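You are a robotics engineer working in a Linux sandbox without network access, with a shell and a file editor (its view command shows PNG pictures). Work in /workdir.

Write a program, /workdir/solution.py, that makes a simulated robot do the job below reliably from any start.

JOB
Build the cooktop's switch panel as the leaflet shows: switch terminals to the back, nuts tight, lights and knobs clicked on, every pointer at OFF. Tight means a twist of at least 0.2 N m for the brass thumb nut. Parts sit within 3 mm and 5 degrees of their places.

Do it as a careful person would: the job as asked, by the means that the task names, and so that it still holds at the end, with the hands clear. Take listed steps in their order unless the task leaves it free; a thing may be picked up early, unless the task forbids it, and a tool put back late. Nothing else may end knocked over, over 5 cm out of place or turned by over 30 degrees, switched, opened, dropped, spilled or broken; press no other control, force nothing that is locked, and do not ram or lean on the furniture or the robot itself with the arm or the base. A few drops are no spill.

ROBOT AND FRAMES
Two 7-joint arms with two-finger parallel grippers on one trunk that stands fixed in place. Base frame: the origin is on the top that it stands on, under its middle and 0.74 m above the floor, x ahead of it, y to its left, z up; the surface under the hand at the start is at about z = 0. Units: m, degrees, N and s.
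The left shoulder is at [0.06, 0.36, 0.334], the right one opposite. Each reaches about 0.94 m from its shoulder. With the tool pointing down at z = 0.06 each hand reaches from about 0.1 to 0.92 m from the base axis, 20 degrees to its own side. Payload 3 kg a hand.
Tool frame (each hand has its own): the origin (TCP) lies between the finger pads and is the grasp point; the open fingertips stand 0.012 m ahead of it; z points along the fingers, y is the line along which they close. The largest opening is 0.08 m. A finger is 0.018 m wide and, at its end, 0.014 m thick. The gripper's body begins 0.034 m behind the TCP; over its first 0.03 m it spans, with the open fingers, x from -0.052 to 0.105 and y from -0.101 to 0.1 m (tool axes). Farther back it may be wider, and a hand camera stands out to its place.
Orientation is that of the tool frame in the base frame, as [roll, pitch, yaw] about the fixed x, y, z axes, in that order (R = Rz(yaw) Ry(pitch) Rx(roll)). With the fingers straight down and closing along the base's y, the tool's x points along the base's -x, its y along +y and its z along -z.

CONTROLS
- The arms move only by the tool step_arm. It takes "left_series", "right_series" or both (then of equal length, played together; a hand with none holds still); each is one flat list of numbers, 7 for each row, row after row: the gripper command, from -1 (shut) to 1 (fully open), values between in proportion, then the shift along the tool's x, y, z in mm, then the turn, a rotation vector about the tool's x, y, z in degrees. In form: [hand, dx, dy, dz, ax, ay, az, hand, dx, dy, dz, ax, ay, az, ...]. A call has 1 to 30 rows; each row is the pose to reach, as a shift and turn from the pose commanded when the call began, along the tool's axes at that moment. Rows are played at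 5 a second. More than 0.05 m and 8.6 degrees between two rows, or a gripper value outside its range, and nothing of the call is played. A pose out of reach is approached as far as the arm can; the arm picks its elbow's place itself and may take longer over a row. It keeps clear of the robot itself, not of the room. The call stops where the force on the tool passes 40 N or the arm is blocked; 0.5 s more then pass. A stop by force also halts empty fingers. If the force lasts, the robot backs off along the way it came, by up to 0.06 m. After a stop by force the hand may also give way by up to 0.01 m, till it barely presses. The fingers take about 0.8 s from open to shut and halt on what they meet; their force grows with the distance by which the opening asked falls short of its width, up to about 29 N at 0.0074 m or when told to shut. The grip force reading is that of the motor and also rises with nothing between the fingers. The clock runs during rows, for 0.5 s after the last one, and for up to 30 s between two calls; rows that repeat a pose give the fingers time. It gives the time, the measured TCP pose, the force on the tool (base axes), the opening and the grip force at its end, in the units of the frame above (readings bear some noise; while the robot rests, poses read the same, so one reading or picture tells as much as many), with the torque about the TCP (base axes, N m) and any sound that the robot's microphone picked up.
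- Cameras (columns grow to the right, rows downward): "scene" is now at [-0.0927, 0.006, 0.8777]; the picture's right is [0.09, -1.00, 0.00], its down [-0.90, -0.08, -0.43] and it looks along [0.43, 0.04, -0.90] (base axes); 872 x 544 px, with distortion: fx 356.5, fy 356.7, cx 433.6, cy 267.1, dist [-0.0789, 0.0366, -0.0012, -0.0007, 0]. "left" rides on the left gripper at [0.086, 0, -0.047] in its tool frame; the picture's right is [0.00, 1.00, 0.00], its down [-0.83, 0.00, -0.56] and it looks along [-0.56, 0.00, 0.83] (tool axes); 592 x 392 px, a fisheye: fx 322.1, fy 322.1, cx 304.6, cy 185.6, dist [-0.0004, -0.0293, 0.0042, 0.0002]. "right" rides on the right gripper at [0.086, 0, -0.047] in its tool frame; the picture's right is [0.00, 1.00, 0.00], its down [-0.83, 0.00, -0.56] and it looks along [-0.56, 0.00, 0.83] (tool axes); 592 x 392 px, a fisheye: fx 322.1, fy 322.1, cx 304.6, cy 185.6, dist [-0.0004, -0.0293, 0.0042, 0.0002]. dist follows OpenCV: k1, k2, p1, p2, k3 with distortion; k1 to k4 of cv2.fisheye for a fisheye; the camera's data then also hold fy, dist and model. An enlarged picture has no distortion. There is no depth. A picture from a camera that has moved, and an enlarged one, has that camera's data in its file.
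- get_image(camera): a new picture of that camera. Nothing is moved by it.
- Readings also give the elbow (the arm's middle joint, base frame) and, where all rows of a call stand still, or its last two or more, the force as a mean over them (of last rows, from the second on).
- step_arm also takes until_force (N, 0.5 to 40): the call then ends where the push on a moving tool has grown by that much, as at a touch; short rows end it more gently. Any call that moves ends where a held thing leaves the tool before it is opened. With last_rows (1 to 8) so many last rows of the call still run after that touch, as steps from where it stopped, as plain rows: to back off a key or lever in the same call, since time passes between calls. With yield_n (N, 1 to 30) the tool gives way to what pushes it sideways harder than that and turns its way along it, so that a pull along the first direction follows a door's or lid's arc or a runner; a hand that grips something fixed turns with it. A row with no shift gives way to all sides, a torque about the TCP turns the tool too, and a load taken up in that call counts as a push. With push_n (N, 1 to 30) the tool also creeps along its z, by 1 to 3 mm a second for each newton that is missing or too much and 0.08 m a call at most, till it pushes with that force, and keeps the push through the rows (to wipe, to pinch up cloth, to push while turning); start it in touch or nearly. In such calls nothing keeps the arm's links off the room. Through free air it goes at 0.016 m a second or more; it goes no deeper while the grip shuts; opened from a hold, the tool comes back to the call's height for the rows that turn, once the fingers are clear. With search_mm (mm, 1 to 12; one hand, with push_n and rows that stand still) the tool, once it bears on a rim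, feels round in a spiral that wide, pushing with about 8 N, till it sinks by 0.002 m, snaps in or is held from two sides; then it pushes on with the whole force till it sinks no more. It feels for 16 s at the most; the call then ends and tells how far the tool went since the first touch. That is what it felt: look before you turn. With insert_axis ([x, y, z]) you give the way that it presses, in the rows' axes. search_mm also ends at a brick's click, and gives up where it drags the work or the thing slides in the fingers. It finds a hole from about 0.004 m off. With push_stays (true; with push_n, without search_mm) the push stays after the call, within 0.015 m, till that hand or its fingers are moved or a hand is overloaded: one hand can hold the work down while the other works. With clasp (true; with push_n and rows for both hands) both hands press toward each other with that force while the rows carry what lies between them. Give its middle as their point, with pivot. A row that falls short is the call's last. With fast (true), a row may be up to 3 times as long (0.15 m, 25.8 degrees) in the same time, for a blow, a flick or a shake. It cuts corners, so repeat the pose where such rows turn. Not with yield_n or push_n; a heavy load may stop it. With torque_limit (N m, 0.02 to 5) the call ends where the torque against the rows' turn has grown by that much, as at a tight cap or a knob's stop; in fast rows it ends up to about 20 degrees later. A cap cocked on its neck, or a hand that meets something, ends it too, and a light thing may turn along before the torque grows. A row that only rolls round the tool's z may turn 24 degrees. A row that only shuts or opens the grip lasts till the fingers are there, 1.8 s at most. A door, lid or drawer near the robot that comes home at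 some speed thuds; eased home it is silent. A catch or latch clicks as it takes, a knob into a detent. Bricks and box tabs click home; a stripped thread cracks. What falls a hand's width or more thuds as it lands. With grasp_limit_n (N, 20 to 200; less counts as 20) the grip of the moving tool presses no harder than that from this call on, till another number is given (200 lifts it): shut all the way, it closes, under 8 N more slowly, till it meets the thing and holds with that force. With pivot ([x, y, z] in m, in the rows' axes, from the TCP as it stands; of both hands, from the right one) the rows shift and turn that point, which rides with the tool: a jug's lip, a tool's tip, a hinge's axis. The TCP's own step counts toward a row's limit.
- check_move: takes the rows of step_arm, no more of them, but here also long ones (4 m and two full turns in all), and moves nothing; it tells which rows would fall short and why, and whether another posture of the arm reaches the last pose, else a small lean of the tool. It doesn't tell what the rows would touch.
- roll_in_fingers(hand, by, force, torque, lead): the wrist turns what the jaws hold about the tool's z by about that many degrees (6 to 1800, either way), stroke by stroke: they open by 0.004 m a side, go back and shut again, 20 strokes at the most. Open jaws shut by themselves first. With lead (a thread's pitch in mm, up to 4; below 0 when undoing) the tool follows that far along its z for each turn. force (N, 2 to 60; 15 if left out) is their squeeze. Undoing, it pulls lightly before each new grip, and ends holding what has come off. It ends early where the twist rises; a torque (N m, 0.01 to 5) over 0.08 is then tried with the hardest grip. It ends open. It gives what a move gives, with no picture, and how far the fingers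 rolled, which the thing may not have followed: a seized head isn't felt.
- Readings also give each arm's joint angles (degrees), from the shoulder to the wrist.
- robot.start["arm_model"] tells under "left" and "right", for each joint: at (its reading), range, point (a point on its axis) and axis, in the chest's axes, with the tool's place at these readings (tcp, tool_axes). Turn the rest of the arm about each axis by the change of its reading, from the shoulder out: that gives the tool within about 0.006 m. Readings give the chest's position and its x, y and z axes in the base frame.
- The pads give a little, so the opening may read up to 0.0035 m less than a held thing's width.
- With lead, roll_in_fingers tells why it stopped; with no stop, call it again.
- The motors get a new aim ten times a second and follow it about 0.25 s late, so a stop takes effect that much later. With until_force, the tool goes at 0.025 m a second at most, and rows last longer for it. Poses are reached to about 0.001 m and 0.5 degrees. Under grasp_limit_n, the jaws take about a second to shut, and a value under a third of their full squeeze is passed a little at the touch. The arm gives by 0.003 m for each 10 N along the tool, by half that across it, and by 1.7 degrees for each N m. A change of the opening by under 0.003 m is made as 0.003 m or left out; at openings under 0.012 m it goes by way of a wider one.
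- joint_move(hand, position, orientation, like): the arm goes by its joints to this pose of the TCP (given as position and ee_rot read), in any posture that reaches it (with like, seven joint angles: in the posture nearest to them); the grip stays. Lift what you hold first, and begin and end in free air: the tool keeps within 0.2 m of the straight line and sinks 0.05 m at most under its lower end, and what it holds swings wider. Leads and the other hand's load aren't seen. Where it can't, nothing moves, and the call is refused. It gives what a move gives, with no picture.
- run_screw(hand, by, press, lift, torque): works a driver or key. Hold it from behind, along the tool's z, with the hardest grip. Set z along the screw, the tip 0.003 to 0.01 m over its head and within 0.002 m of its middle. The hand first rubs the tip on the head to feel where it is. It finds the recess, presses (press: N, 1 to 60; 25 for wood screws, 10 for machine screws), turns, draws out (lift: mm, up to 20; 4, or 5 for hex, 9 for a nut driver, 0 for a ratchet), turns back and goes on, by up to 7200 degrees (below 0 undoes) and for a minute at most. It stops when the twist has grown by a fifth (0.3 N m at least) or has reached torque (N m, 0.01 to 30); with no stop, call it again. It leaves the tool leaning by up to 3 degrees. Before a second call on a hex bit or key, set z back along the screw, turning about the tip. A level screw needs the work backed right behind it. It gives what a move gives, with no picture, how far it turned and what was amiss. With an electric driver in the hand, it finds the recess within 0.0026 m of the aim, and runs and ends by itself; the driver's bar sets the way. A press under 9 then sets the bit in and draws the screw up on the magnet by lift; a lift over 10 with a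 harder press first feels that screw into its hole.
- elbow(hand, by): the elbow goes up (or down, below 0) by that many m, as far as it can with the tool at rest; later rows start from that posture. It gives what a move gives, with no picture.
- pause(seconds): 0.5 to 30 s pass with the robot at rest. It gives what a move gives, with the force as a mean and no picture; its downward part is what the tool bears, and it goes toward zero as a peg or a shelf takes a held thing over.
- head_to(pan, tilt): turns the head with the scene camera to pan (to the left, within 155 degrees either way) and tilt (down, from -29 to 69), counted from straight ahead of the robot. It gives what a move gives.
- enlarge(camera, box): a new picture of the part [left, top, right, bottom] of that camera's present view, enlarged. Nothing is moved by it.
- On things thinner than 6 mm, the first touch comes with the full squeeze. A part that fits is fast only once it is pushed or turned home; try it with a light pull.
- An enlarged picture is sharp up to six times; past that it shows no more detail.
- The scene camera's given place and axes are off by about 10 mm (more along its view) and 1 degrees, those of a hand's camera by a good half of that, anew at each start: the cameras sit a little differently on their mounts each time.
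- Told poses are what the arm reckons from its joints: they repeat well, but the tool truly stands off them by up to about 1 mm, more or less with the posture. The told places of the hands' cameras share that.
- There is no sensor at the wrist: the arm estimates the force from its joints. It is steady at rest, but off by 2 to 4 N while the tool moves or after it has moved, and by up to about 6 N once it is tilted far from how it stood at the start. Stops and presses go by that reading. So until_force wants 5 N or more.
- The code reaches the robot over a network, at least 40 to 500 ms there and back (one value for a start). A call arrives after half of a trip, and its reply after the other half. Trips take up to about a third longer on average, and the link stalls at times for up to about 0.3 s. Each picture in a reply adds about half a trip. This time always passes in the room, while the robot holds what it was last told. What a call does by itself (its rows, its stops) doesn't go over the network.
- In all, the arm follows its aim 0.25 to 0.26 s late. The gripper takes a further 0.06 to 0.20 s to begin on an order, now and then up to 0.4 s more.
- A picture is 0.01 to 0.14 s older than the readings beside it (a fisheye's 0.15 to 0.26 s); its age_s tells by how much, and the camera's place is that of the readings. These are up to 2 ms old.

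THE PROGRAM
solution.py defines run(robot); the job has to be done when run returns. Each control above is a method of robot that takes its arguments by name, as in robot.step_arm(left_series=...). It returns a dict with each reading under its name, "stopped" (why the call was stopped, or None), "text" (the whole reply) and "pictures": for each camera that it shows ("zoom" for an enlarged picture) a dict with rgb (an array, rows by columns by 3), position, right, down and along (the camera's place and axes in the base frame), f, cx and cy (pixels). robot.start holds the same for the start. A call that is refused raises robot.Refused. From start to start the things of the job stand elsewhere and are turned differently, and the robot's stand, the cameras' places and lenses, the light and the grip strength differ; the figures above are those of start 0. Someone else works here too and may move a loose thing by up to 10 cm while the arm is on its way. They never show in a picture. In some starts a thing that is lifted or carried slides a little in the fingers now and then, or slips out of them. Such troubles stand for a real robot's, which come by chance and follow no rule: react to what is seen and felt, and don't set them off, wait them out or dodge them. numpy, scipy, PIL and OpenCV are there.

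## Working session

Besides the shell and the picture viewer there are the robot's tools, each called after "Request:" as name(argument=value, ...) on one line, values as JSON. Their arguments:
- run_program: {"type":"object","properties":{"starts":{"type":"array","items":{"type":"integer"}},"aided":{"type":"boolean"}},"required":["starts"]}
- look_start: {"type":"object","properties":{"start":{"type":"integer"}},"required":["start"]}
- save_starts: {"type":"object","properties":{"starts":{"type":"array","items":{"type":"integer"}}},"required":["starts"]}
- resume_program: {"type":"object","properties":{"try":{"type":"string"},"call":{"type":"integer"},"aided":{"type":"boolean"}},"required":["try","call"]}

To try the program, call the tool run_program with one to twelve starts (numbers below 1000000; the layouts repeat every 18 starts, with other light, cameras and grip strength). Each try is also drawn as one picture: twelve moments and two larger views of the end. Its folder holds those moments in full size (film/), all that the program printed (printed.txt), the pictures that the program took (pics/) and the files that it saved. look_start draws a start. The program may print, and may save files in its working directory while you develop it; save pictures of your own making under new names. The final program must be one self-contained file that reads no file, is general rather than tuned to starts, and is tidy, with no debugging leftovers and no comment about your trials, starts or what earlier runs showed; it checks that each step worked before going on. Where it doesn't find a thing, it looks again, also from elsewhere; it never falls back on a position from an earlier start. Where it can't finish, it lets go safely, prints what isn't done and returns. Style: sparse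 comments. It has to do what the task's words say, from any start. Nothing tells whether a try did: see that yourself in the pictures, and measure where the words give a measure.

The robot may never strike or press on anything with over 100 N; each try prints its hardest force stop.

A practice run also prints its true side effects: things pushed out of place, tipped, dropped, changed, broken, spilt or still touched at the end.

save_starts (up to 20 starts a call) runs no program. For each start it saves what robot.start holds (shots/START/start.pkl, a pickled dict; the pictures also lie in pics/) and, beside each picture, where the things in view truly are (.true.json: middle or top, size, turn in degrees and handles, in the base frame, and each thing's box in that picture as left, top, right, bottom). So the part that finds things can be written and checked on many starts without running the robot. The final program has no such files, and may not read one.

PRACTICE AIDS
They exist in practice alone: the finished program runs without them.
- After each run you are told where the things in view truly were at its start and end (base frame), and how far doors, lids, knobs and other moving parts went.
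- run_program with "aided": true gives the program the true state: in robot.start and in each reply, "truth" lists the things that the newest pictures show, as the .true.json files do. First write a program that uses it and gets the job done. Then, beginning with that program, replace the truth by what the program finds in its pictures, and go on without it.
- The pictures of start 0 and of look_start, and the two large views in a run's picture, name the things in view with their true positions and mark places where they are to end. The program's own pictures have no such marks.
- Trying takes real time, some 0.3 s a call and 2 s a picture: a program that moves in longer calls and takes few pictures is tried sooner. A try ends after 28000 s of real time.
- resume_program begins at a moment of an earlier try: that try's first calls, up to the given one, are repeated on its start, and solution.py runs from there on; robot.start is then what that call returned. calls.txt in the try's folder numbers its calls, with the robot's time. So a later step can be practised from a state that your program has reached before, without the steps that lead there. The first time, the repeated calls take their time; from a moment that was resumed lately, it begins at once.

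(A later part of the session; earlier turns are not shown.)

```bash
cd /workdir; for r in 048_start4 048_start5; do echo == $r; grep -n -A22 "roll_in_fingers" runs/$r/log.txt | head -50 | cut -c1-260; grep -B14 -m1 "roll_in_fingers" runs/$r/log.txt | cut -c1-260; done
```

```text
== 048_start4
239:[203 431s] roll_in_fingers l {'by': 1800, 'lead': 1, 'torque': 0.15} [300.4 185.6  73.8] gap 38.4 F [-1.7 -1.2 -1.2] Tz -0.02  
240-[203 431s]    rolled 890.0
241-[204 432s] step_arm l  [300.4 185.6  73.7] gap 38.4 F [-1.7 -1.4 -1. ] Tz -0.03  
242-[205 433s] step_arm l  [302.9 187.   63.5] gap 38.4 F [-1.9 -1.9 -1.1] Tz 0.09  
243:[206 471s] roll_in_fingers l {'by': 1310.0, 'lead': 1, 'torque': 0.15} [302.4 187.5  67.9] gap 24.3 F [-2.6 -0.4 -2.8] Tz -0.22 the force on the tool passed its limit at 67 N (the readings are from after the stop) 
244-[206 471s]    rolled 501.0
245-[207 473s] step_arm l  [302.5 187.5  67.8] gap 37.8 F [-1.5 -1.2 -1.7] Tz -0.22  
246-[208 474s] step_arm l  [302.  187.1  61.8] gap 37.8 F [-1.3 -0.9 -0.6] Tz -0.04  
247-[209 476s] step_arm l  [302.4 187.1  61.8] gap 37.8 F [-0.8 -1.  -2.2] Tz -0.17  
248-[210 477s] step_arm l  [302.4 187.2  61.7] gap 24.6 F [-2.6  0.9  2.3] Tz -0.19  
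249-[211 486s] step_arm l {'torque_limit': 0.28} [302.6 187.5  61.7] gap 24.6 F [-2.6 -0.1  2.7] Tz 0.11 stopped in row 28 (left hand): the torque grew by the amount asked 
250-[212 487s] step_arm l {'torque_limit': 0.56} [302.6 187.5  61.8] gap 24.6 F [ 3.8  0.6 -9.1] Tz 0.09  
251-[213 488s] step_arm l  [302.5 186.6  62.6] gap 37.8 F [-0.7 -0.5 -1.1] Tz 0.09  
252:[214 493s] roll_in_fingers l {'by': -1751.0, 'lead': -1, 'force': 40} [301.5 187.5  67.5] gap 24.0 F [-4.5 -1.3  4.1] Tz 0.04 the force on the tool passed its limit at 64 N (the readings are from after the stop) 
253-[214 493s]    rolled -14.0
254-[215 494s] step_arm l  [301.5 187.5  67.5] gap 24.0 F [-3.1 -2.1  0.2] Tz 0.08  
255-[215 494s] ## RECOVER the nut at +152 mm did not get tight
256-[216 494s] DROP a part slipped out of the fingers None None [array([303. , 186.6, 101.4]), array([ 188. , -901.4,  431.8])]
257-[216 494s] ## RECOVER the nut slipped out of the fingers
258-[217 497s] step_arm l  [302.9 186.8 101.2] gap 33.0 F [-0.8 -1.5 -1.2] Tz -0.08  
259-[217 497s] ## SEARCH nut [302.87 186.61  85.2 ]
260-[218 498s] pause {'seconds': 0.5}
261-[218 498s] ## CHECKPOINT 5 call 218 18:05:31
262-[219 502s] joint_move l  [530.3 466.2 282.7] gap 33.0 F [-1.6 -2.7 -2.5] Tz 0.02  J[-42. -12.  27. 140.  17.  44. -92.]
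263-[220 505s] joint_move l  [197.9 876.2 518.8] gap 33.0 F [ 0.4 -2.1 -1.5] Tz -0.1  J[-75. -12.  -0. 108.   0.  72.  -0.]
264-[221 507s] joint_move r  [ 644.5 -406.7  343.8] gap 80.1 F [ 0.4 -0.7  3. ] Tz 0.02  J[ 27.   1. -31. 118.  -8.  51.  26.]
265-[222 509s] joint_move r  [276.2 172.7 178.7] gap 80.1 F [ 1.5 -0.2  1.3] Tz 0.08  J[ 67.  14.   2. 128. -16.  30.  52.]
266-[223 509s] enlarge {'camera': 'right', 'box': [167, 0, 472, 238]}
267-[224 512s] joint_move r  [302.6 156.8 178.8] gap 80.1 F [-0.1  0.9 -0.3] Tz -0.1  J[ 55.  13.  10. 131.   7.  26. -32.]
268-[225 512s] enlarge {'camera': 'right', 'box': [166, 0, 452, 218]}
269-[226 516s] joint_move r  [328.8 202.2 179.1] gap 80.1 F [-0.3 -0.5  0.9] Tz 0.11  J[  58.   28.    5.  101.    5.   62. -150.]
270-[227 516s] enlarge {'camera': 'right', 'box': [168, 0, 473, 238]}
271-[227 516s] ## LOCATE nut [303. 187.  37.] 3 0.91 (array([303., 186.,  46.]), 'tilt 1') 10s []
272-[227 516s] ## PICK nut stray right [303.25 186.21] cost 8 ('staging', array([183.52,  82.09]), 'tilt 1')
273-[228 537s] joint_move r  [303.8 186.9 103. ] gap 80.1 F [ 0.9 -1.   2.2] Tz 0.05  J[  63.   28.    3.  117.   -2.   35. -139.]
274-[230 538s] step_arm r  [304.  186.9 103.1] gap 41.1 F [ 0.9 -0.2  2.4] Tz 0.1  
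[192 344s] enlarge {'camera': 'left', 'box': [179, 193, 463, 392]}
[192 344s] ## GRASPED nut 0.91 [-0.3  0.2  0.4 -1.1] true-est [ 1.1 -0.2  0.5] yaw -166.1
[193 346s] step_arm l  [ 230.  -361.6   28. ] gap 24.0 F [ 0.1 -0.9 -1.8] Tz 0.05  
[194 346s] ## LINE [[230, -362, 29], [332, -294, 48], [372, -159, 40], [412, -23, 31], [346, 103, 87], [303, 187, 85]]
[195 353s] step_arm l  [397.6   5.4  49.8] gap 24.0 F [ 0.  -1.2 -1.8] Tz -0.09  
[196 356s] step_arm l  [302.9 185.9  84.6] gap 24.0 F [-1.4 -1.  -2.3] Tz 0.08  
[197 356s] enlarge {'camera': 'left', 'box': [187, 164, 471, 392]}
[197 356s] ## LOAD nut 0.92 [ 0.1  0.4 -0.2 -0. ] 0.92 [ 0.3  0.4 -0.3 -0. ] 0.92 [ 0.6  0.4 -0.4  0.2] true-est [ 1.3 -1.2  0.1] yaw -165.9
[198 358s] step_arm l  [303.3 185.9  78.4] gap 24.0 F [-1.1 -1.6 -2.3] Tz -0.05  
[199 360s] step_arm l {'until_force': 6} [303.  186.1  71.4] gap 24.0 F [-0.9 -1.3 -2.1] Tz -0.08 stopped in row 5 (left hand): TOUCH 
[200 367s] step_arm l {'push_n': 8, 'search_mm': 4, 'insert_axis': [0.001745328365898309, 1.2240642527361345e-16, 0.9999984769132879]} [302.5 188.   66.1] gap 24.0 F [ 1.4 -0.2 -2.7] Tz -0.1 stopped in row 3 (left hand): it sank and bears again, or is held fro
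[200 367s]    TEXT ["left joints allow a turn about the tool's z of: [10.0, -330.0]", 'the left tool went since the first touch: [-0.0006, 0.0022, -0.0049]', 'stopped in row 3 (left hand): it sank and bears again, or is held from two sides; the commanded pose 
[201 368s] step_arm l  [302.5 188.   66.1] gap 38.1 F [-0.9 -1.3 -1.2] Tz -0.08  
[202 369s] step_arm l  [302.2 187.2  66. ] gap 38.1 F [-0.8 -0.7 -1.3] Tz -0.13  
[203 431s] roll_in_fingers l {'by': 1800, 'lead': 1, 'torque': 0.15} [300.4 185.6  73.8] gap 38.4 F [-1.7 -1.2 -1.2] Tz -0.02  
== 048_start5
243:[205 449s] roll_in_fingers r {'by': 1800, 'lead': 1, 'torque': 0.15} [252.6 136.4  62.8] gap 38.4 F [-1.5  1.7  0.8] Tz 0.02  
244-[205 449s]    rolled 1130.0
245-[206 450s] step_arm r  [252.6 136.4  62.8] gap 38.4 F [-1.3  1.7  0.9] Tz 0.01  
246-[207 452s] step_arm r  [252.6 136.4  62.8] gap 38.4 F [-1.5  1.5  0.8] Tz 0.02  
247:[208 513s] roll_in_fingers r {'by': 1070.0, 'lead': 1, 'torque': 0.15} [253.1 136.7  60.2] gap 38.4 F [0.8 1.4 1.1] Tz 0.05  
248-[208 513s]    rolled 970.0
249-[209 514s] step_arm r  [253.1 136.6  60.2] gap 38.4 F [0.9 1.6 0.9] Tz 0.06  
250-[210 516s] step_arm r  [252.1 136.7  60.2] gap 38.4 F [0.4 0.8 0.7] Tz 0.09  
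251:[211 539s] roll_in_fingers r {'by': 360, 'lead': 1, 'torque': 0.15} [253.1 136.3  59.4] gap 38.4 F [-1.2  0.5  0.9] Tz 0.06 the twist at the wrist rose to the torque asked for 
252-[211 539s]    rolled 42.0
253-[212 540s] step_arm r  [253.1 136.3  59.4] gap 38.4 F [-1.1  0.6  1. ] Tz 0.07  
254-[213 541s] step_arm r  [252.  136.6  60.6] gap 38.4 F [-1.3  0.4  1. ] Tz 0.09  
255-[214 543s] step_arm r  [252.3 137.4  61. ] gap 38.4 F [-0.1  1.1 -0.3] Tz 0.0  
256-[215 544s] step_arm r  [252.3 137.   60.7] gap 24.9 F [ 0.   1.3 -0.1] Tz -0.01  
257-[216 549s] step_arm r {'torque_limit': 0.28} [251.8 137.3  60.6] gap 24.1 F [-0.3  2.   0.1] Tz -0.04 stopped in row 13 (right hand): the torque grew by the amount asked 
258-[217 552s] step_arm r {'torque_limit': 0.56} [252.9 136.8  60.7] gap 24.3 F [ 1.3  1.6 -0.1] Tz 0.0  
259-[218 553s] step_arm r  [252.1 136.8  60.6] gap 38.4 F [-0.6  0.3 -0.1] Tz 0.08  
260-[219 554s] step_arm r  [252.2 136.9  60.6] gap 33.3 F [-0.5  0.1  0. ] Tz 0.07  
261-[220 556s] step_arm r  [251.8 137.1 109.4] gap 33.3 F [-1.6  0.1  0.1] Tz 0.13  
262-[221 558s] step_arm r  [251.9 137.2 109.5] gap 80.0 F [-1.5  0.1  0.1] Tz 0.12  
263-[222 558s] enlarge {'camera': 'right', 'box': [207, 99, 433, 314]}
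264-[222 558s] ## SEATED nut 0.85 [ 0.18 -0.43  0.    0.    0.    0.  ] true-est [ 0.9  0.3 -0.2] yaw 71.0
265-[223 559s] pause {'seconds': 0.5}
266-[223 559s] ## CHECKPOINT 6 call 223 18:05:56
267-[223 559s] ## PICK nut  right [ 206.03 -483.  ] cost 90 
268-[224 563s] joint_move r  [550.9 151.6 445. ] gap 80.0 F [-1.3 -0.2 -1.1] Tz 0.0  J[ 36.   8.  10. 108. -38.  24. -34.]
269-[225 566s] joint_move r  [ 651.6 -265.9  304.6] gap 80.0 F [-1.  -1.  -1.4] Tz 0.12  J[  17.    2.  -12.  128. -110.   12.  -29.]
270-[226 569s] joint_move r  [ 259.1 -526.9  103.2] gap 80.0 F [-0.2 -0.6  0.2] Tz -0.05  J[   7.   12.  -54.  152. -154.  -23.  -11.]
271-[228 569s] enlarge {'camera': 'right', 'box': [187, 64, 519, 344]}
272-[228 569s] ## NOTE | nut [ 203. -483.    0.] 0 sc0.95 true-est [ 0.9 -0.2  0.5] yaw 164.0
273-[230 573s] step_arm r  [ 259.7 -528.1  103.5] gap 41.0 F [-0.4 -0.3  0.4] Tz -0.01  
--
289:[244 663s] roll_in_fingers r {'by': 1800, 'lead': 1, 'torque': 0.15} [ 253.2 -166.3   71.5] gap 38.2 F [-0.6  0.5  1.2] Tz 0.12  
290-[244 663s]    rolled 940.0
291-[245 664s] step_arm r  [ 253.2 -166.3   71.5] gap 38.2 F [-0.3  0.6  1.3] Tz 0.12  
292-[246 665s] step_arm r  [ 251.9 -167.5   64.1] gap 38.2 F [-1.1 -0.1  1.9] Tz 0.12  
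293:[247 691s] roll_in_fingers r {'by': 1260.0, 'lead': 1, 'torque': 0.15} [ 252.7 -167.4   68.3] gap 24.1 F [-1.8 -0.9  2.4] Tz 0.07 the force on the tool passed its limit at 64 N (the readings are from after the stop) 
294-[247 691s]    rolled 207.0
295-[248 692s] step_arm r  [ 252.7 -167.4   68.3] gap 38.2 F [-1.2 -0.4 -0.7] Tz 0.03  
296-[249 694s] step_arm r  [ 252.1 -167.3   62.7] gap 38.2 F [-0.2  0.6 -0.6] Tz -0.04  
297-[250 696s] step_arm r  [ 251.9 -167.6   62.5] gap 38.2 F [-1.4  1.   1.4] Tz 0.02  
298-[251 697s] step_arm r  [ 252.9 -167.4   62.9] gap 24.9 F [1.7 0.9 1.3] Tz 0.11  
299-[252 704s] step_arm r {'torque_limit': 0.28} [ 252.8 -167.4   62.8] gap 24.9 F [ 2.7  0.  -0.9] Tz 0.02  
300-[253 705s] step_arm r {'torque_limit': 0.56} [ 252.8 -167.4   62.8] gap 24.9 F [ 1.6 -0.1 -1. ] Tz 0.05  
301-[254 707s] step_arm r  [ 252.8 -167.4   62.8] gap 37.8 F [-1.6  0.6 -0.9] Tz 0.04  
302-[255 709s] step_arm r  [ 251.5 -166.9   62.5] gap 37.8 F [-1.4 -0.4  0.5] Tz -0.24  
303-[256 710s] step_arm r  [ 252.9 -167.2   62.8] gap 24.1 F [ 2.3 -0.1  1.3] Tz -0.26  
304-[257 712s] step_arm r {'torque_limit': 0.28} [ 253.  -167.2   62.8] gap 24.1 F [-2.   2.   0.7] Tz 0.05 stopped in row 4 (right hand): the torque grew by the amount asked 
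305-[258 715s] step_arm r {'torque_limit': 0.56} [ 253.2 -167.2   62.7] gap 24.1 F [ 3.6 -1.2 -0.2] Tz 0.1  
306-[259 717s] step_arm r  [ 253.2 -167.1   62.7] gap 38.2 F [-0.5  0.6 -0.3] Tz 0.09  
[194 369s] joint_move r  [418.5 109.8 177.8] gap 24.5 F [-0.3  0.7 -1.8] Tz -0.1  J[  35.   29.   24.  103.  154.  -24. -136.]
[194 369s] REFUSED joint_move was refused: it found no way there; nothing moved [252.18 136.83 109.7 ] [  86.   20.  -16.  131.   10.   31. -178.] [array([198.8, 876.1, 518.1]), array([418.5, 109.8, 177.8])]
[194 369s] REFUSED joint_move was refused: it found no way there; nothing moved [407.93 196.33 183.69] [  60.   24.    4.  117.   82.    3. -157.] [array([198.8, 876.1, 518.1]), array([418.5, 109.8, 177.8])]
[195 372s] joint_move r  [451.  142.2 182.5] gap 24.5 F [ 0.4  0.7 -1.5] Tz 0.03  J[  47.   26.   15.  110.  118.  -11. -147.]
[195 372s] REFUSED joint_move was refused: it found no way there; nothing moved [407.93 196.33 183.69] [  60.   24.    4.  117.   82.    3. -157.] [array([198.8, 876.1, 518.1]), array([451. , 142.2, 182.5])]
[196 374s] joint_move r  [438.7 171.1 187. ] gap 24.5 F [-0.2 -0.9 -2.8] Tz 0.08  J[  54.   25.   10.  114.   98.   -4. -150.]
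[197 375s] joint_move r  [407.5 197.  183.9] gap 24.5 F [ 0.8  0.6 -3.1] Tz 0.09  J[  62.   24.    3.  117.   83.    4. -158.]
[198 378s] joint_move r  [251.7 136.5 109.3] gap 24.5 F [ 0.1  1.1 -0.6] Tz 0.08  J[  88.   20.  -19.  131.   12.   31. -180.]
[200 378s] enlarge {'camera': 'right', 'box': [144, 149, 457, 392]}
[200 378s] ## LOAD nut 0.88 [-0.8 -0.1  0.5  0. ] 0.89 [-0.8 -0.1  0.5  0. ] 0.89 [-0.9 -0.1  0.5 -0. ] true-est [-0.6 -0.4 -0.1] yaw 156.0
[201 380s] step_arm r  [252.5 136.7  77.4] gap 24.5 F [ 0.6  1.4 -0.5] Tz 0.15  
[202 383s] step_arm r {'until_force': 6} [253.1 136.7  65.7] gap 24.3 F [2.3 0.4 0.6] Tz -0.03 stopped in row 6 (right hand): TOUCH 
[203 384s] step_arm r  [252.1 136.7  65.7] gap 38.4 F [1.4 0.7 0.2] Tz 0.03  
[204 385s] step_arm r  [251.4 137.   65.7] gap 38.4 F [1.2 0.8 0.2] Tz -0.05  
[205 449s] roll_in_fingers r {'by': 1800, 'lead': 1, 'torque': 0.15} [252.6 136.4  62.8] gap 38.4 F [-1.5  1.7  0.8] Tz 0.02  
```

```bash
cd /workdir; grep -h -B2 -A1 "roll_in_fingers" runs/0{39,4[1-7]}*/log.txt | grep -v "^--" | cut -c1-220 | head -150
```

```text
[177 281s] step_arm r  [303.  187.1  66. ] gap 38.2 F [ 0.  -0.5  0.6] Tz 0.0  
[178 282s] step_arm r  [303.1 187.2  66. ] gap 38.2 F [ 0.  -0.5  0.6] Tz -0.01  
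[179 346s] roll_in_fingers r {'by': 1800, 'lead': 1, 'torque': 0.15} [303.5 186.6  63.2] gap 38.5 F [-0.3  0.4  1. ] Tz 0.03  
[179 346s]    rolled 1020.0
[180 347s] step_arm r  [303.5 186.7  63.2] gap 38.5 F [-0.3  0.5  1. ] Tz 0.03  
[181 348s] step_arm r  [303.1 187.7  63.2] gap 38.5 F [0.2 0.1 0.6] Tz 0.12  
[182 408s] roll_in_fingers r {'by': 1180.0, 'lead': 1, 'torque': 0.15} [303.6 186.8  60.4] gap 38.5 F [-0.1  0.2 -0.3] Tz -0.08  
[182 408s]    rolled 900.0
[183 409s] step_arm r  [303.6 186.8  60.4] gap 38.5 F [-0.2  0.2 -0.3] Tz -0.08  
[184 410s] step_arm r  [303.  187.8  60.3] gap 38.5 F [-0.4 -0.2  0. ] Tz -0.03  
[185 444s] roll_in_fingers r {'by': 360, 'lead': 1, 'torque': 0.15} [303.  187.1  59.9] gap 38.5 F [-0.4 -0.1  0.8] Tz 0.16 the twist at the wrist rose to the torque asked for 
[185 444s]    rolled 235.0
[219 500s] step_arm l  [ 303.1 -116.7   66.1] gap 38.2 F [-0.8 -0.9  0.8] Tz 0.21  
[220 501s] step_arm l  [ 303.1 -116.7   66.2] gap 38.2 F [-0.7 -1.3  1.1] Tz 0.21  
[221 566s] roll_in_fingers l {'by': 1800, 'lead': 1, 'torque': 0.15} [ 302.8 -116.6   63.4] gap 38.5 F [-0.3 -1.1 -0.5] Tz 0.01  
[221 566s]    rolled 1040.0
[222 566s] step_arm l  [ 302.8 -116.6   63.4] gap 38.5 F [-0.4 -1.3 -0.6] Tz 0.01  
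[223 567s] step_arm l  [ 302.8 -116.6   63.4] gap 38.5 F [-0.2 -1.2 -0.6] Tz 0.01  
[224 628s] roll_in_fingers l {'by': 1160.0, 'lead': 1, 'torque': 0.15} [ 302.9 -116.7   62.2] gap 38.5 F [-0.7 -0.8 -0.5] Tz -0.06  
[224 628s]    rolled 900.0
[225 629s] step_arm l  [ 302.9 -116.7   62.2] gap 38.5 F [-0.6 -0.7 -0.5] Tz -0.06  
[226 630s] step_arm l  [ 303.1 -116.7   60.8] gap 38.5 F [-0.2 -0.7 -0.2] Tz 0.01  
[227 664s] roll_in_fingers l {'by': 360, 'lead': 1, 'torque': 0.15} [ 302.7 -116.7   59.4] gap 38.5 F [-0.1 -0.3 -0.6] Tz 0.1 the twist at the wrist rose to the torque asked for 
[227 664s]    rolled 209.0
[279 627s] step_arm r  [ 303.4 -112.6   65.5] gap 38.1 F [-1.  -0.4  0.8] Tz 0.03  
[280 628s] step_arm r  [ 303.4 -112.7   66.5] gap 38.1 F [-0.7 -0.8  0.2] Tz -0.01  
[281 690s] roll_in_fingers r {'by': 1800, 'lead': 1, 'torque': 0.15} [ 303.  -112.6   62.8] gap 38.5 F [-0.3 -0.2 -0.5] Tz -0.06  
[281 690s]    rolled 970.0
[282 691s] step_arm r  [ 303.  -112.6   62.8] gap 38.5 F [-0.3 -0.2 -0.4] Tz -0.06  
[283 692s] step_arm r  [ 302.9 -112.9   63.7] gap 38.5 F [-0.3 -0.3 -0.7] Tz -0.07  
[284 754s] roll_in_fingers r {'by': 1230.0, 'lead': 1, 'torque': 0.15} [ 303.1 -111.7   61.6] gap 38.5 F [-0.8 -0.2 -0.1] Tz -0.08  
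[284 754s]    rolled 960.0
[285 755s] step_arm r  [ 303.1 -111.7   61.6] gap 38.5 F [-0.7 -0.2 -0.1] Tz -0.08  
[286 756s] step_arm r  [ 302.8 -112.8   60.2] gap 38.5 F [-1.7 -1.7 -0.8] Tz -0.09  
[287 790s] roll_in_fingers r {'by': 360, 'lead': 1, 'torque': 0.15} [ 303.  -113.5   59.6] gap 38.5 F [-0.3  0.2  0.7] Tz 0.05 the twist at the wrist rose to the torque asked for 
[287 790s]    rolled 209.0
[331 857s] step_arm r  [ 303.1 -417.9   65.5] gap 38.1 F [-0.6 -1.5  0.8] Tz -0.02  
[332 858s] step_arm r  [ 304.3 -416.5   65.6] gap 38.1 F [-1.3 -1.9  0.2] Tz -0.08  
[333 918s] roll_in_fingers r {'by': 1800, 'lead': 1, 'torque': 0.15} [ 303.4 -416.9   64.5] gap 38.5 F [-1.3 -0.7  0.6] Tz -0.02  
[333 918s]    rolled 620.0
[334 918s] step_arm r  [ 303.4 -416.9   64.5] gap 38.5 F [-1.3 -0.7  0.7] Tz -0.03  
[335 919s] step_arm r  [ 303.4 -416.9   64.5] gap 38.5 F [-1.3 -0.7  0.7] Tz -0.02  
[336 981s] roll_in_fingers r {'by': 1580.0, 'lead': 1, 'torque': 0.15} [ 303.3 -416.9   63.9] gap 38.5 F [-0.7 -0.8 -0.1] Tz -0.03  
[336 981s]    rolled 960.0
[337 982s] step_arm r  [ 303.3 -416.9   63.9] gap 38.5 F [-0.6 -0.8  0. ] Tz -0.03  
[338 982s] step_arm r  [ 304.4 -416.1   62. ] gap 38.5 F [-0.1 -1.2  0.8] Tz 0.03  
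[339 1038s] roll_in_fingers r {'by': 620.0, 'lead': 1, 'torque': 0.15} [ 303.1 -416.9   60. ] gap 38.5 F [ 0.  -0.4  0.3] Tz -0.06 the twist at the wrist rose to the torque asked for 
[339 1038s]    rolled 582.0
[218 375s] step_arm r  [303.4 -12.8  65.7] gap 38.1 F [ 0.2 -1.3 -1.4] Tz 0.06  
[219 376s] step_arm r  [303.5 -12.8  65.7] gap 38.1 F [ 0.2 -1.4 -1.4] Tz 0.05  
[220 444s] roll_in_fingers r {'by': 1800, 'lead': 1, 'torque': 0.15} [303.1 -12.4  61.9] gap 38.5 F [-0.7 -1.8 -2. ] Tz 0.2  
[220 444s]    rolled 1140.0
[221 445s] step_arm r  [303.1 -12.4  61.9] gap 38.5 F [-0.7 -1.8 -2. ] Tz 0.2  
[222 446s] step_arm r  [303.1 -12.6  63.1] gap 38.5 F [-0.6 -0.5 -2.6] Tz 0.18  
[223 510s] roll_in_fingers r {'by': 1060.0, 'lead': 1, 'torque': 0.15} [303.  -12.5  60.2] gap 38.5 F [-0.9 -1.5 -1.1] Tz 0.05  
[223 510s]    rolled 900.0
[224 510s] step_arm r  [303.  -12.5  60.2] gap 38.5 F [-0.9 -1.5 -1.1] Tz 0.05  
[225 511s] step_arm r  [304.  -12.5  60.3] gap 38.5 F [-0.9 -1.8  0.6] Tz 0.06  
[226 536s] roll_in_fingers r {'by': 360, 'lead': 1, 'torque': 0.15} [303.3 -12.3  59.3] gap 38.5 F [-0.4 -1.9 -2.4] Tz 0.08 the twist at the wrist rose to the torque asked for 
[226 536s]    rolled 111.0
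[274 611s] step_arm r  [ 304.2 -316.4   65.9] gap 38.5 F [ 2.1 -1.2  0.4] Tz 0.12  
[275 612s] step_arm r  [ 304.1 -316.4   65.9] gap 38.5 F [ 2.  -1.3  0.5] Tz 0.12  
[276 679s] roll_in_fingers r {'by': 1800, 'lead': 1, 'torque': 0.15} [ 303.5 -317.    62.7] gap 38.8 F [ 2.3 -0.9 -2.4] Tz -0.1  
[276 679s]    rolled 1170.0
[277 680s] step_arm r  [ 303.5 -317.    62.7] gap 38.8 F [ 2.2 -0.8 -2.4] Tz -0.09  
[278 680s] step_arm r  [ 304.9 -316.3   63.8] gap 38.8 F [ 1.  -1.3 -2.5] Tz -0.04  
[279 743s] roll_in_fingers r {'by': 1030.0, 'lead': 1, 'torque': 0.15} [ 303.1 -316.5   60.7] gap 39.5 F [-0.3 -0.2  0.1] Tz 0.16  
[279 743s]    rolled 900.0
[280 744s] step_arm r  [ 303.1 -316.6   60.7] gap 39.5 F [-0.3 -0.2  0.2] Tz 0.17  
[281 745s] step_arm r  [ 304.2 -316.4   60.3] gap 39.5 F [-0.1 -0.9 -0.5] Tz 0.22  
[282 768s] roll_in_fingers r {'by': 360, 'lead': 1, 'torque': 0.15} [ 303.6 -316.8   60. ] gap 38.5 F [ 0.1 -1.5 -0.7] Tz 0.13 the twist at the wrist rose to the torque asked for 
[282 768s]    rolled 64.0
[202 372s] step_arm r  [ 302.4 -112.5   65.8] gap 38.1 F [-0.5  0.1  2. ] Tz 0.07  
[203 372s] step_arm r  [ 303.3 -112.5   65.9] gap 38.1 F [-0.5  0.5  1.7] Tz 0.1  
[204 434s] roll_in_fingers r {'by': 1800, 'lead': 1, 'torque': 0.15} [ 303.1 -112.7   64.1] gap 38.5 F [ 0.3 -2.2 -0.6] Tz 0.04  
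[204 434s]    rolled 910.0
[205 435s] step_arm r  [ 303.1 -112.7   64.1] gap 38.5 F [ 0.4 -2.1 -0.6] Tz 0.04  
[206 436s] step_arm r  [ 303.  -112.9   62.9] gap 38.5 F [ 1.1 -1.5 -1.1] Tz 0.01  
[207 498s] roll_in_fingers r {'by': 1290.0, 'lead': 1, 'torque': 0.15} [ 303.2 -112.    60.1] gap 38.5 F [-0.8 -1.3  0.1] Tz 0.09  
[207 498s]    rolled 960.0
[208 499s] step_arm r  [ 303.2 -112.    60.1] gap 38.5 F [-0.8 -1.4  0.1] Tz 0.09  
[209 500s] step_arm r  [ 303.2 -112.    60.1] gap 38.5 F [-0.4 -1.2  0.5] Tz 0.03  
[210 535s] roll_in_fingers r {'by': 360, 'lead': 1, 'torque': 0.15} [ 303.3 -112.6   59. ] gap 38.5 F [ 1.5 -1.6  0.4] Tz 0.06 the twist at the wrist rose to the torque asked for 
[210 535s]    rolled 286.0
[337 744s] step_arm r  [ 304.2 -417.1   65.9] gap 38.1 F [-0.1 -1.4  1.3] Tz 0.03  
[338 745s] step_arm r  [ 304.7 -417.1   66. ] gap 38.1 F [-0.3 -0.9  1.7] Tz -0.01  
[339 805s] roll_in_fingers r {'by': 1800, 'lead': 1, 'torque': 0.15} [ 303.4 -416.9   64.4] gap 38.5 F [ 1.1 -0.5  0.2] Tz -0.07  
[339 805s]    rolled 630.0
[340 806s] step_arm r  [ 303.4 -416.9   64.4] gap 38.5 F [ 1.1 -0.5  0.2] Tz -0.08  
[341 807s] step_arm r  [ 304.2 -417.    64.3] gap 38.5 F [ 0.7  0.5 -0.1] Tz -0.1  
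[342 869s] roll_in_fingers r {'by': 1570.0, 'lead': 1, 'torque': 0.15} [ 303.1 -416.8   61.9] gap 38.5 F [-1.3 -1.5  0.6] Tz 0.02  
[342 869s]    rolled 970.0
[343 870s] step_arm r  [ 303.1 -416.8   61.8] gap 38.5 F [-1.3 -1.5  0.6] Tz 0.02  
[344 871s] step_arm r  [ 304.3 -416.9   61.9] gap 38.5 F [-1.4 -1.3  0.2] Tz 0.0  
[345 926s] roll_in_fingers r {'by': 600.0, 'lead': 1, 'torque': 0.15} [ 303.3 -416.5   61.2] gap 38.5 F [-0.2 -1.1 -0.1] Tz -0.14 the twist at the wrist rose to the torque asked for 
[345 926s]    rolled 560.0
[238 494s] step_arm r  [303.5 -13.4  65.9] gap 38.4 F [-1.5  0.6  0. ] Tz 0.14  
[239 495s] step_arm r  [302.5 -12.9  65.9] gap 38.4 F [-1.3  0.6 -0.1] Tz 0.13  
[240 559s] roll_in_fingers r {'by': 1800, 'lead': 1, 'torque': 0.15} [302.4 -12.8  62.9] gap 38.4 F [ 0.4  1.5 -1.4] Tz 0.14  
[240 559s]    rolled 1050.0
[241 560s] step_arm r  [302.4 -12.8  62.9] gap 38.4 F [ 0.4  1.5 -1.4] Tz 0.12  
[242 562s] step_arm r  [302.4 -12.8  62.9] gap 38.4 F [ 0.4  1.5 -1.4] Tz 0.14  
[243 626s] roll_in_fingers r {'by': 1150.0, 'lead': 1, 'torque': 0.15} [303.3 -12.5  60.9] gap 38.4 F [-3.   0.8 -1.5] Tz 0.19  
[243 626s]    rolled 990.0
[244 628s] step_arm r  [303.3 -12.5  60.9] gap 38.4 F [-2.9  0.9 -1.4] Tz 0.19  
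[245 629s] step_arm r  [302.4 -12.8  60.7] gap 38.4 F [-2.7  1.6 -1.2] Tz 0.12  
[246 653s] roll_in_fingers r {'by': 360, 'lead': 1, 'torque': 0.15} [303.  -13.2  60. ] gap 38.5 F [-1.8  2.3  0.2] Tz 0.14 the twist at the wrist rose to the torque asked for 
[246 653s]    rolled 111.0
[277 711s] step_arm r  [ 303.1 -316.9   65.6] gap 37.7 F [-2.   2.6  0.1] Tz 0.05  
[278 712s] step_arm r  [ 301.9 -316.6   65.5] gap 37.7 F [-1.5  2.   0.1] Tz 0.08  
[279 774s] roll_in_fingers r {'by': 1800, 'lead': 1, 'torque': 0.15} [ 303.1 -316.6   64.8] gap 38.9 F [-0.8  3.1 -0.1] Tz 0.14  
[279 774s]    rolled 970.0
[280 775s] step_arm r  [ 303.1 -316.6   64.8] gap 38.9 F [-0.9  3.1 -0.1] Tz 0.14  
[281 777s] step_arm r  [ 302.  -316.7   63.5] gap 38.9 F [-1.7  1.8 -0.4] Tz 0.08  
[282 837s] roll_in_fingers r {'by': 1230.0, 'lead': 1, 'torque': 0.15} [ 302.8 -316.9   63.4] gap 38.4 F [-1.6  3.1 -1.5] Tz -0.03  
[282 837s]    rolled 880.0
[283 838s] step_arm r  [ 302.8 -316.9   63.4] gap 38.4 F [-1.6  3.  -1.5] Tz -0.03  
[284 840s] step_arm r  [ 302.  -316.7   61. ] gap 38.4 F [-0.8  2.4 -0.4] Tz 0.16  
[285 875s] roll_in_fingers r {'by': 360, 'lead': 1, 'torque': 0.15} [ 303.5 -316.8   60.7] gap 38.4 F [-1.2  3.4  0.7] Tz 0.04 the twist at the wrist rose to the torque asked for 
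[285 875s]    rolled 292.0
[192 362s] step_arm r  [253.5 137.3  64.8] gap 38.4 F [-1.8  0.9  0.4] Tz -0.01  
[193 363s] step_arm r  [252.4 136.2  66.1] gap 38.4 F [-2.1  0.4  0.3] Tz 0.12  
[194 428s] roll_in_fingers r {'by': 1800, 'lead': 1, 'torque': 0.15} [253.1 136.6  62. ] gap 38.4 F [-1.2 -0.8  1.3] Tz 0.0  
[194 428s]    rolled 1200.0
[195 429s] step_arm r  [253.1 136.6  62. ] gap 38.4 F [-1.3 -0.9  1.4] Tz 0.0  
[196 430s] step_arm r  [252.8 136.6  63.6] gap 38.4 F [-0.8 -1.4  1. ] Tz 0.07  
[197 492s] roll_in_fingers r {'by': 1000.0, 'lead': 1, 'torque': 0.15} [253.3 136.5  61.1] gap 38.4 F [-0.7  0.8  0.4] Tz 0.06  
[197 492s]    rolled 900.0
[198 493s] step_arm r  [253.3 136.5  61.1] gap 38.4 F [-0.7  0.8  0.2] Tz 0.06  
[199 494s] step_arm r  [252.5 136.5  60.1] gap 38.4 F [-0.7  0.6 -0.4] Tz 0.01  
[200 517s] roll_in_fingers r {'by': 360, 'lead': 1, 'torque': 0.15} [253.3 136.2  60.4] gap 38.4 F [-0.8  0.8  0.3] Tz 0.22 the twist at the wrist rose to the torque asked for 
[200 517s]    rolled 42.0
[233 572s] step_arm r  [ 253.2 -167.5   66.4] gap 38.2 F [-1.9 -0.1  1. ] Tz 0.11  
[234 573s] step_arm r  [ 251.9 -167.5   66.1] gap 38.2 F [-1.8 -0.1  0.9] Tz 0.04  
[235 638s] roll_in_fingers r {'by': 1800, 'lead': 1, 'torque': 0.15} [ 253.  -167.1   63.8] gap 38.4 F [-1.5 -0.2  1.4] Tz 0.13  
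[235 638s]    rolled 1180.0
[236 640s] step_arm r  [ 253.  -167.1   63.8] gap 38.4 F [-1.3  0.1  1.7] Tz 0.14  
[237 640s] step_arm r  [ 251.8 -166.9   62.6] gap 38.4 F [-1.2 -0.5  0.7] Tz 0.1  
[238 702s] roll_in_fingers r {'by': 1020.0, 'lead': 1, 'torque': 0.15} [ 253.1 -167.2   61. ] gap 38.4 F [-0.1  1.3  0.4] Tz 0.02  
[238 702s]    rolled 900.0
[239 703s] step_arm r  [ 253.1 -167.2   61. ] gap 38.4 F [-0.1  1.3  0.3] Tz 0.02  
[240 704s] step_arm r  [ 251.3 -166.9   60.5] gap 38.4 F [-0.4  1.2 -0.4] Tz -0.01  
[241 728s] roll_in_fingers r {'by': 360, 'lead': 1, 'torque': 0.15} [ 253.4 -167.6   60.2] gap 38.4 F [-0.6 -0.2 -0.1] Tz -0.08 the twist at the wrist rose to the torque asked for 
[241 728s]    rolled 64.0
```

```bash
cd /workdir; ls runs/048_start4 runs/048_start4/film runs/048_start5/film; sed -n 195,216p runs/048_start4/calls.txt | cut -c1-330; ls runs/048_start4/pics | tail -40
```

```text
runs/048_start4:
calls.txt
exam_0227.pkl
exam_0246.pkl
exam_0264.pkl
exam_0282.pkl
film
film.png
load_0069.pkl
load_0073.pkl
load_0092.pkl
load_0096.pkl
load_0112.pkl
load_0116.pkl
load_0150.pkl
load_0155.pkl
load_0171.pkl
load_0175.pkl
load_0192.pkl
load_0197.pkl
log.txt
pics
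printed.txt
seat_0079.pkl
seat_0102.pkl
seat_0122.pkl
seat_0161.pkl
seat_0181.pkl
solution.py
state_00.pkl
state_01.pkl
state_02.pkl
state_03.pkl
state_04.pkl
state_05.pkl
state_lost217.pkl
state_lost238.pkl
state_lost256.pkl
state_lost274.pkl

runs/048_start4/film:
00_0s.png
01_20s.png
02_42s.png
03_69s.png
04_111s.png
05_144s.png
06_181s.png
07_235s.png
08_292s.png
09_367s.png
10_537s.png
11_703s.png

runs/048_start5/film:
00_0s.png
01_21s.png
02_55s.png
03_84s.png
04_148s.png
05_184s.png
06_261s.png
07_325s.png
08_541s.png
09_704s.png
10_929s.png
11_991s.png
195 353.1 s step_arm
196 356.5 s step_arm
197 356.8 s enlarge
198 357.9 s step_arm
199 359.9 s step_arm
200 366.6 s step_arm
201 368.3 s step_arm
202 369.3 s step_arm
203 430.6 s roll_in_fingers
204 431.5 s step_arm
205 433.1 s step_arm
206 471.2 s roll_in_fingers
207 472.8 s step_arm
208 473.9 s step_arm
209 476.0 s step_arm
210 477.1 s step_arm
211 486.4 s step_arm
212 487.3 s step_arm
213 488.5 s step_arm
214 493.3 s roll_in_fingers
215 494.2 s step_arm
216 495.4 s step_arm
192_zoom.json
192_zoom.png
196_zoom.json
196_zoom.png
203_zoom.json
203_zoom.png
207_zoom.json
207_zoom.png
214_zoom.json
214_zoom.png
219_zoom.json
219_zoom.png
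226_zoom.json
226_zoom.png
231_zoom.json
231_zoom.png
261_zoom.json
261_zoom.png
263_zoom.json
263_zoom.png
265_zoom.json
265_zoom.png
281_zoom.json
281_zoom.png
283_zoom.json
283_zoom.png
285_zoom.json
285_zoom.png
300_zoom.json
300_zoom.png
302_zoom.json
302_zoom.png
304_zoom.json
304_zoom.png
319_zoom.json
319_zoom.png
321_zoom.json
321_zoom.png
323_zoom.json
323_zoom.png
```

```bash
cd /workdir; sed -n 276,335p runs/048_start5/log.txt | cut -c1-250; cat runs/048_start5/printed.txt | tail -30
```

```text
[233 578s] step_arm r  [ 203.3 -482.8   15.4] gap 24.1 F [-0.2  1.1  1.2] Tz -0.11  
[234 578s] enlarge {'camera': 'right', 'box': [174, 149, 491, 392]}
[234 578s] ## GRASPED nut 0.89 [ 1.6  0.8 -1.1  0.6] true-est [ 0.7 -0.3  0.5] yaw 165.0
[235 580s] step_arm r  [ 203.4 -482.9   27.5] gap 24.1 F [-1.7  1.4 -0.5] Tz -0.04  
[236 580s] ## LINE [[203, -483, 36], [350, -522, 36], [399, -373, 45], [449, -224, 36], [330, -179, 50], [252, -167, 84]]
[237 589s] step_arm r  [ 444.1 -238.6   35.7] gap 24.1 F [-0.8 -0.2 -0.3] Tz 0.05  
[238 594s] step_arm r  [ 252.4 -167.7   84. ] gap 24.1 F [ 0.1  1.5 -0.6] Tz -0.09  
[239 594s] enlarge {'camera': 'right', 'box': [174, 149, 491, 392]}
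[239 594s] ## LOAD nut 0.92 [ 1.5 -1.3  0.7  0. ] 0.92 [ 1.5 -1.3  0.7  0. ] 0.90 [-3.1 -1.2  2.7 -2. ] true-est [-0.4  0.8 -0.1] yaw 165.0
[240 596s] step_arm r  [ 252.7 -168.7   77.6] gap 24.1 F [-0.2  0.  -1.5] Tz -0.16  
[241 598s] step_arm r {'until_force': 6} [ 253.3 -167.9   65.8] gap 24.1 F [-1.5  0.5  0.8] Tz -0.09 stopped in row 6 (right hand): TOUCH 
[242 599s] step_arm r  [ 253.3 -167.9   65.8] gap 38.2 F [-1.1  0.8 -0.3] Tz -0.08  
[243 600s] step_arm r  [ 251.7 -167.6   67. ] gap 38.2 F [-0.5  0.7 -0.3] Tz 0.08  
[244 663s] roll_in_fingers r {'by': 1800, 'lead': 1, 'torque': 0.15} [ 253.2 -166.3   71.5] gap 38.2 F [-0.6  0.5  1.2] Tz 0.12  
[244 663s]    rolled 940.0
[245 664s] step_arm r  [ 253.2 -166.3   71.5] gap 38.2 F [-0.3  0.6  1.3] Tz 0.12  
[246 665s] step_arm r  [ 251.9 -167.5   64.1] gap 38.2 F [-1.1 -0.1  1.9] Tz 0.12  
[247 691s] roll_in_fingers r {'by': 1260.0, 'lead': 1, 'torque': 0.15} [ 252.7 -167.4   68.3] gap 24.1 F [-1.8 -0.9  2.4] Tz 0.07 the force on the tool passed its limit at 64 N (the readings are from after the stop) 
[247 691s]    rolled 207.0
[248 692s] step_arm r  [ 252.7 -167.4   68.3] gap 38.2 F [-1.2 -0.4 -0.7] Tz 0.03  
[249 694s] step_arm r  [ 252.1 -167.3   62.7] gap 38.2 F [-0.2  0.6 -0.6] Tz -0.04  
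[250 696s] step_arm r  [ 251.9 -167.6   62.5] gap 38.2 F [-1.4  1.   1.4] Tz 0.02  
[251 697s] step_arm r  [ 252.9 -167.4   62.9] gap 24.9 F [1.7 0.9 1.3] Tz 0.11  
[252 704s] step_arm r {'torque_limit': 0.28} [ 252.8 -167.4   62.8] gap 24.9 F [ 2.7  0.  -0.9] Tz 0.02  
[253 705s] step_arm r {'torque_limit': 0.56} [ 252.8 -167.4   62.8] gap 24.9 F [ 1.6 -0.1 -1. ] Tz 0.05  
[254 707s] step_arm r  [ 252.8 -167.4   62.8] gap 37.8 F [-1.6  0.6 -0.9] Tz 0.04  
[255 709s] step_arm r  [ 251.5 -166.9   62.5] gap 37.8 F [-1.4 -0.4  0.5] Tz -0.24  
[256 710s] step_arm r  [ 252.9 -167.2   62.8] gap 24.1 F [ 2.3 -0.1  1.3] Tz -0.26  
[257 712s] step_arm r {'torque_limit': 0.28} [ 253.  -167.2   62.8] gap 24.1 F [-2.   2.   0.7] Tz 0.05 stopped in row 4 (right hand): the torque grew by the amount asked 
[258 715s] step_arm r {'torque_limit': 0.56} [ 253.2 -167.2   62.7] gap 24.1 F [ 3.6 -1.2 -0.2] Tz 0.1  
[259 717s] step_arm r  [ 253.2 -167.1   62.7] gap 38.2 F [-0.5  0.6 -0.3] Tz 0.09  
[260 723s] roll_in_fingers r {'by': -1507.0, 'lead': -1, 'force': 40} [ 252.9 -167.1   61.8] gap 24.3 F [-0.7  2.3 -1. ] Tz -0.07 the force on the tool passed its limit at 72 N (the readings are from after the stop) 
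[260 723s]    rolled -85.0
[261 724s] step_arm r  [ 252.9 -167.1   61.8] gap 24.3 F [ 0.   1.7 -1.1] Tz -0.04  
[261 724s] ## RECOVER the nut at -152 mm did not get tight
[262 724s] DROP a part slipped out of the fingers None None [array([198.8, 876.1, 518.1]), array([ 252.6, -167.5,  100.9])]
[262 724s] ## RECOVER the nut slipped out of the fingers
[263 728s] step_arm r  [ 252.6 -167.6  100.8] gap 33.1 F [-1.1  0.4 -0.8] Tz -0.13  
[263 728s] ## SEARCH nut [ 253.73 -168.29   84.82]
[264 729s] pause {'seconds': 0.5}
[264 729s] ## CHECKPOINT 6 call 264 18:08:45
[265 732s] joint_move r  [ 508.7 -165.5  377.1] gap 33.1 F [-0.8  1.7  0.2] Tz 0.16  J[ 17. -21.   1. 140.  34.  45. -96.]
[266 735s] joint_move r  [ 570.  -642.8  499.2] gap 33.1 F [-1.   0.2 -0.9] Tz 0.02  J[ 40. -18. -68. 108.  11.  62. -47.]
[267 739s] joint_move r  [ 203.3 -907.2  319. ] gap 33.1 F [-0.4  1.1  0.3] Tz 0.09  J[  55.  -13. -129.  108.   -2.   72.    1.]
[268 742s] joint_move l  [630.  385.1 344.3] gap 80.0 F [ 0.5  2.8 -0.5] Tz 0.09  J[ -8.  -2.   7. 122.  -8.  50.  28.]
[269 745s] joint_move l  [ 227.1 -153.   178.9] gap 80.0 F [ 1.6  0.5 -0.6] Tz 0.15  J[ 75.   9.  -2. 135. -17.  28.  58.]
[270 745s] enlarge {'camera': 'left', 'box': [138, 0, 432, 249]}
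[271 752s] joint_move l  [ 279.9 -183.9  178.7] gap 80.0 F [ 1.3  1.3 -0.4] Tz 0.01  J[  61.   22.    5.  110.    6.   58. -147.]
[272 752s] enlarge {'camera': 'left', 'box': [139, 0, 433, 249]}
[273 754s] joint_move l  [ 279.5 -152.8  179.1] gap 80.0 F [ 0.1  1.9 -1. ] Tz 0.15  J[ 63.  14.   2. 126.  18.  41. -99.]
[274 754s] enlarge {'camera': 'left', 'box': [163, 0, 456, 250]}
[274 754s] ## LOCATE nut [ 254. -168.   37.] 3 0.92 (array([ 254., -167.,   47.]), 'tilt 0') 10s []
[274 754s] ## PICK nut stray left [ 254.16 -166.77] cost 6 ('staging', array([ 452.13, -241.35]), 'tilt 0')
[275 775s] joint_move l  [ 253.6 -167.1  103.1] gap 80.0 F [ 1.3  1.3 -0.4] Tz 0.13  J[  67.   23.    3.  125.   -2.   32. -114.]
[277 777s] step_arm l  [ 254.  -166.9  103. ] gap 41.0 F [ 1.3  1.4 -0.3] Tz 0.17  
[278 778s] step_arm l  [ 254.1 -167.5   92.9] gap 41.0 F [0.4 2.1 1. ] Tz 0.14  
[279 780s] step_arm l {'until_force': 10} [ 254.2 -166.7   62.9] gap 41.0 F [0.  2.6 0.7] Tz 0.16  
[280 781s] step_arm l  [ 254.1 -167.1   63.1] gap 24.5 F [0.2 0.1 0.9] Tz 0.1  
[281 783s] step_arm l  [ 253.2 -167.    68.4] gap 23.9 F [  0.4  -5.2 -13.2] Tz 0.08  
[282 783s] ## LINE [[253, -167, 87], [312, -173, 66], [371, -183, 45], [423, -207, 73], [452, -241, 50]]
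Trying again: the right arm was stopped on its way.
Trying again: the nut at -152 mm did not get tight.
Trying again: the nut slipped out of the fingers.
Trying again: a part slipped out of the fingers.
Trying again: a part slipped out of the fingers.
Trying again: a part slipped out of the fingers.
Trying again: a part slipped out of the fingers.
Trying again: a part slipped out of the fingers.
FAILED 6 LookupError('too many troubles')
done at 991.0 []
```

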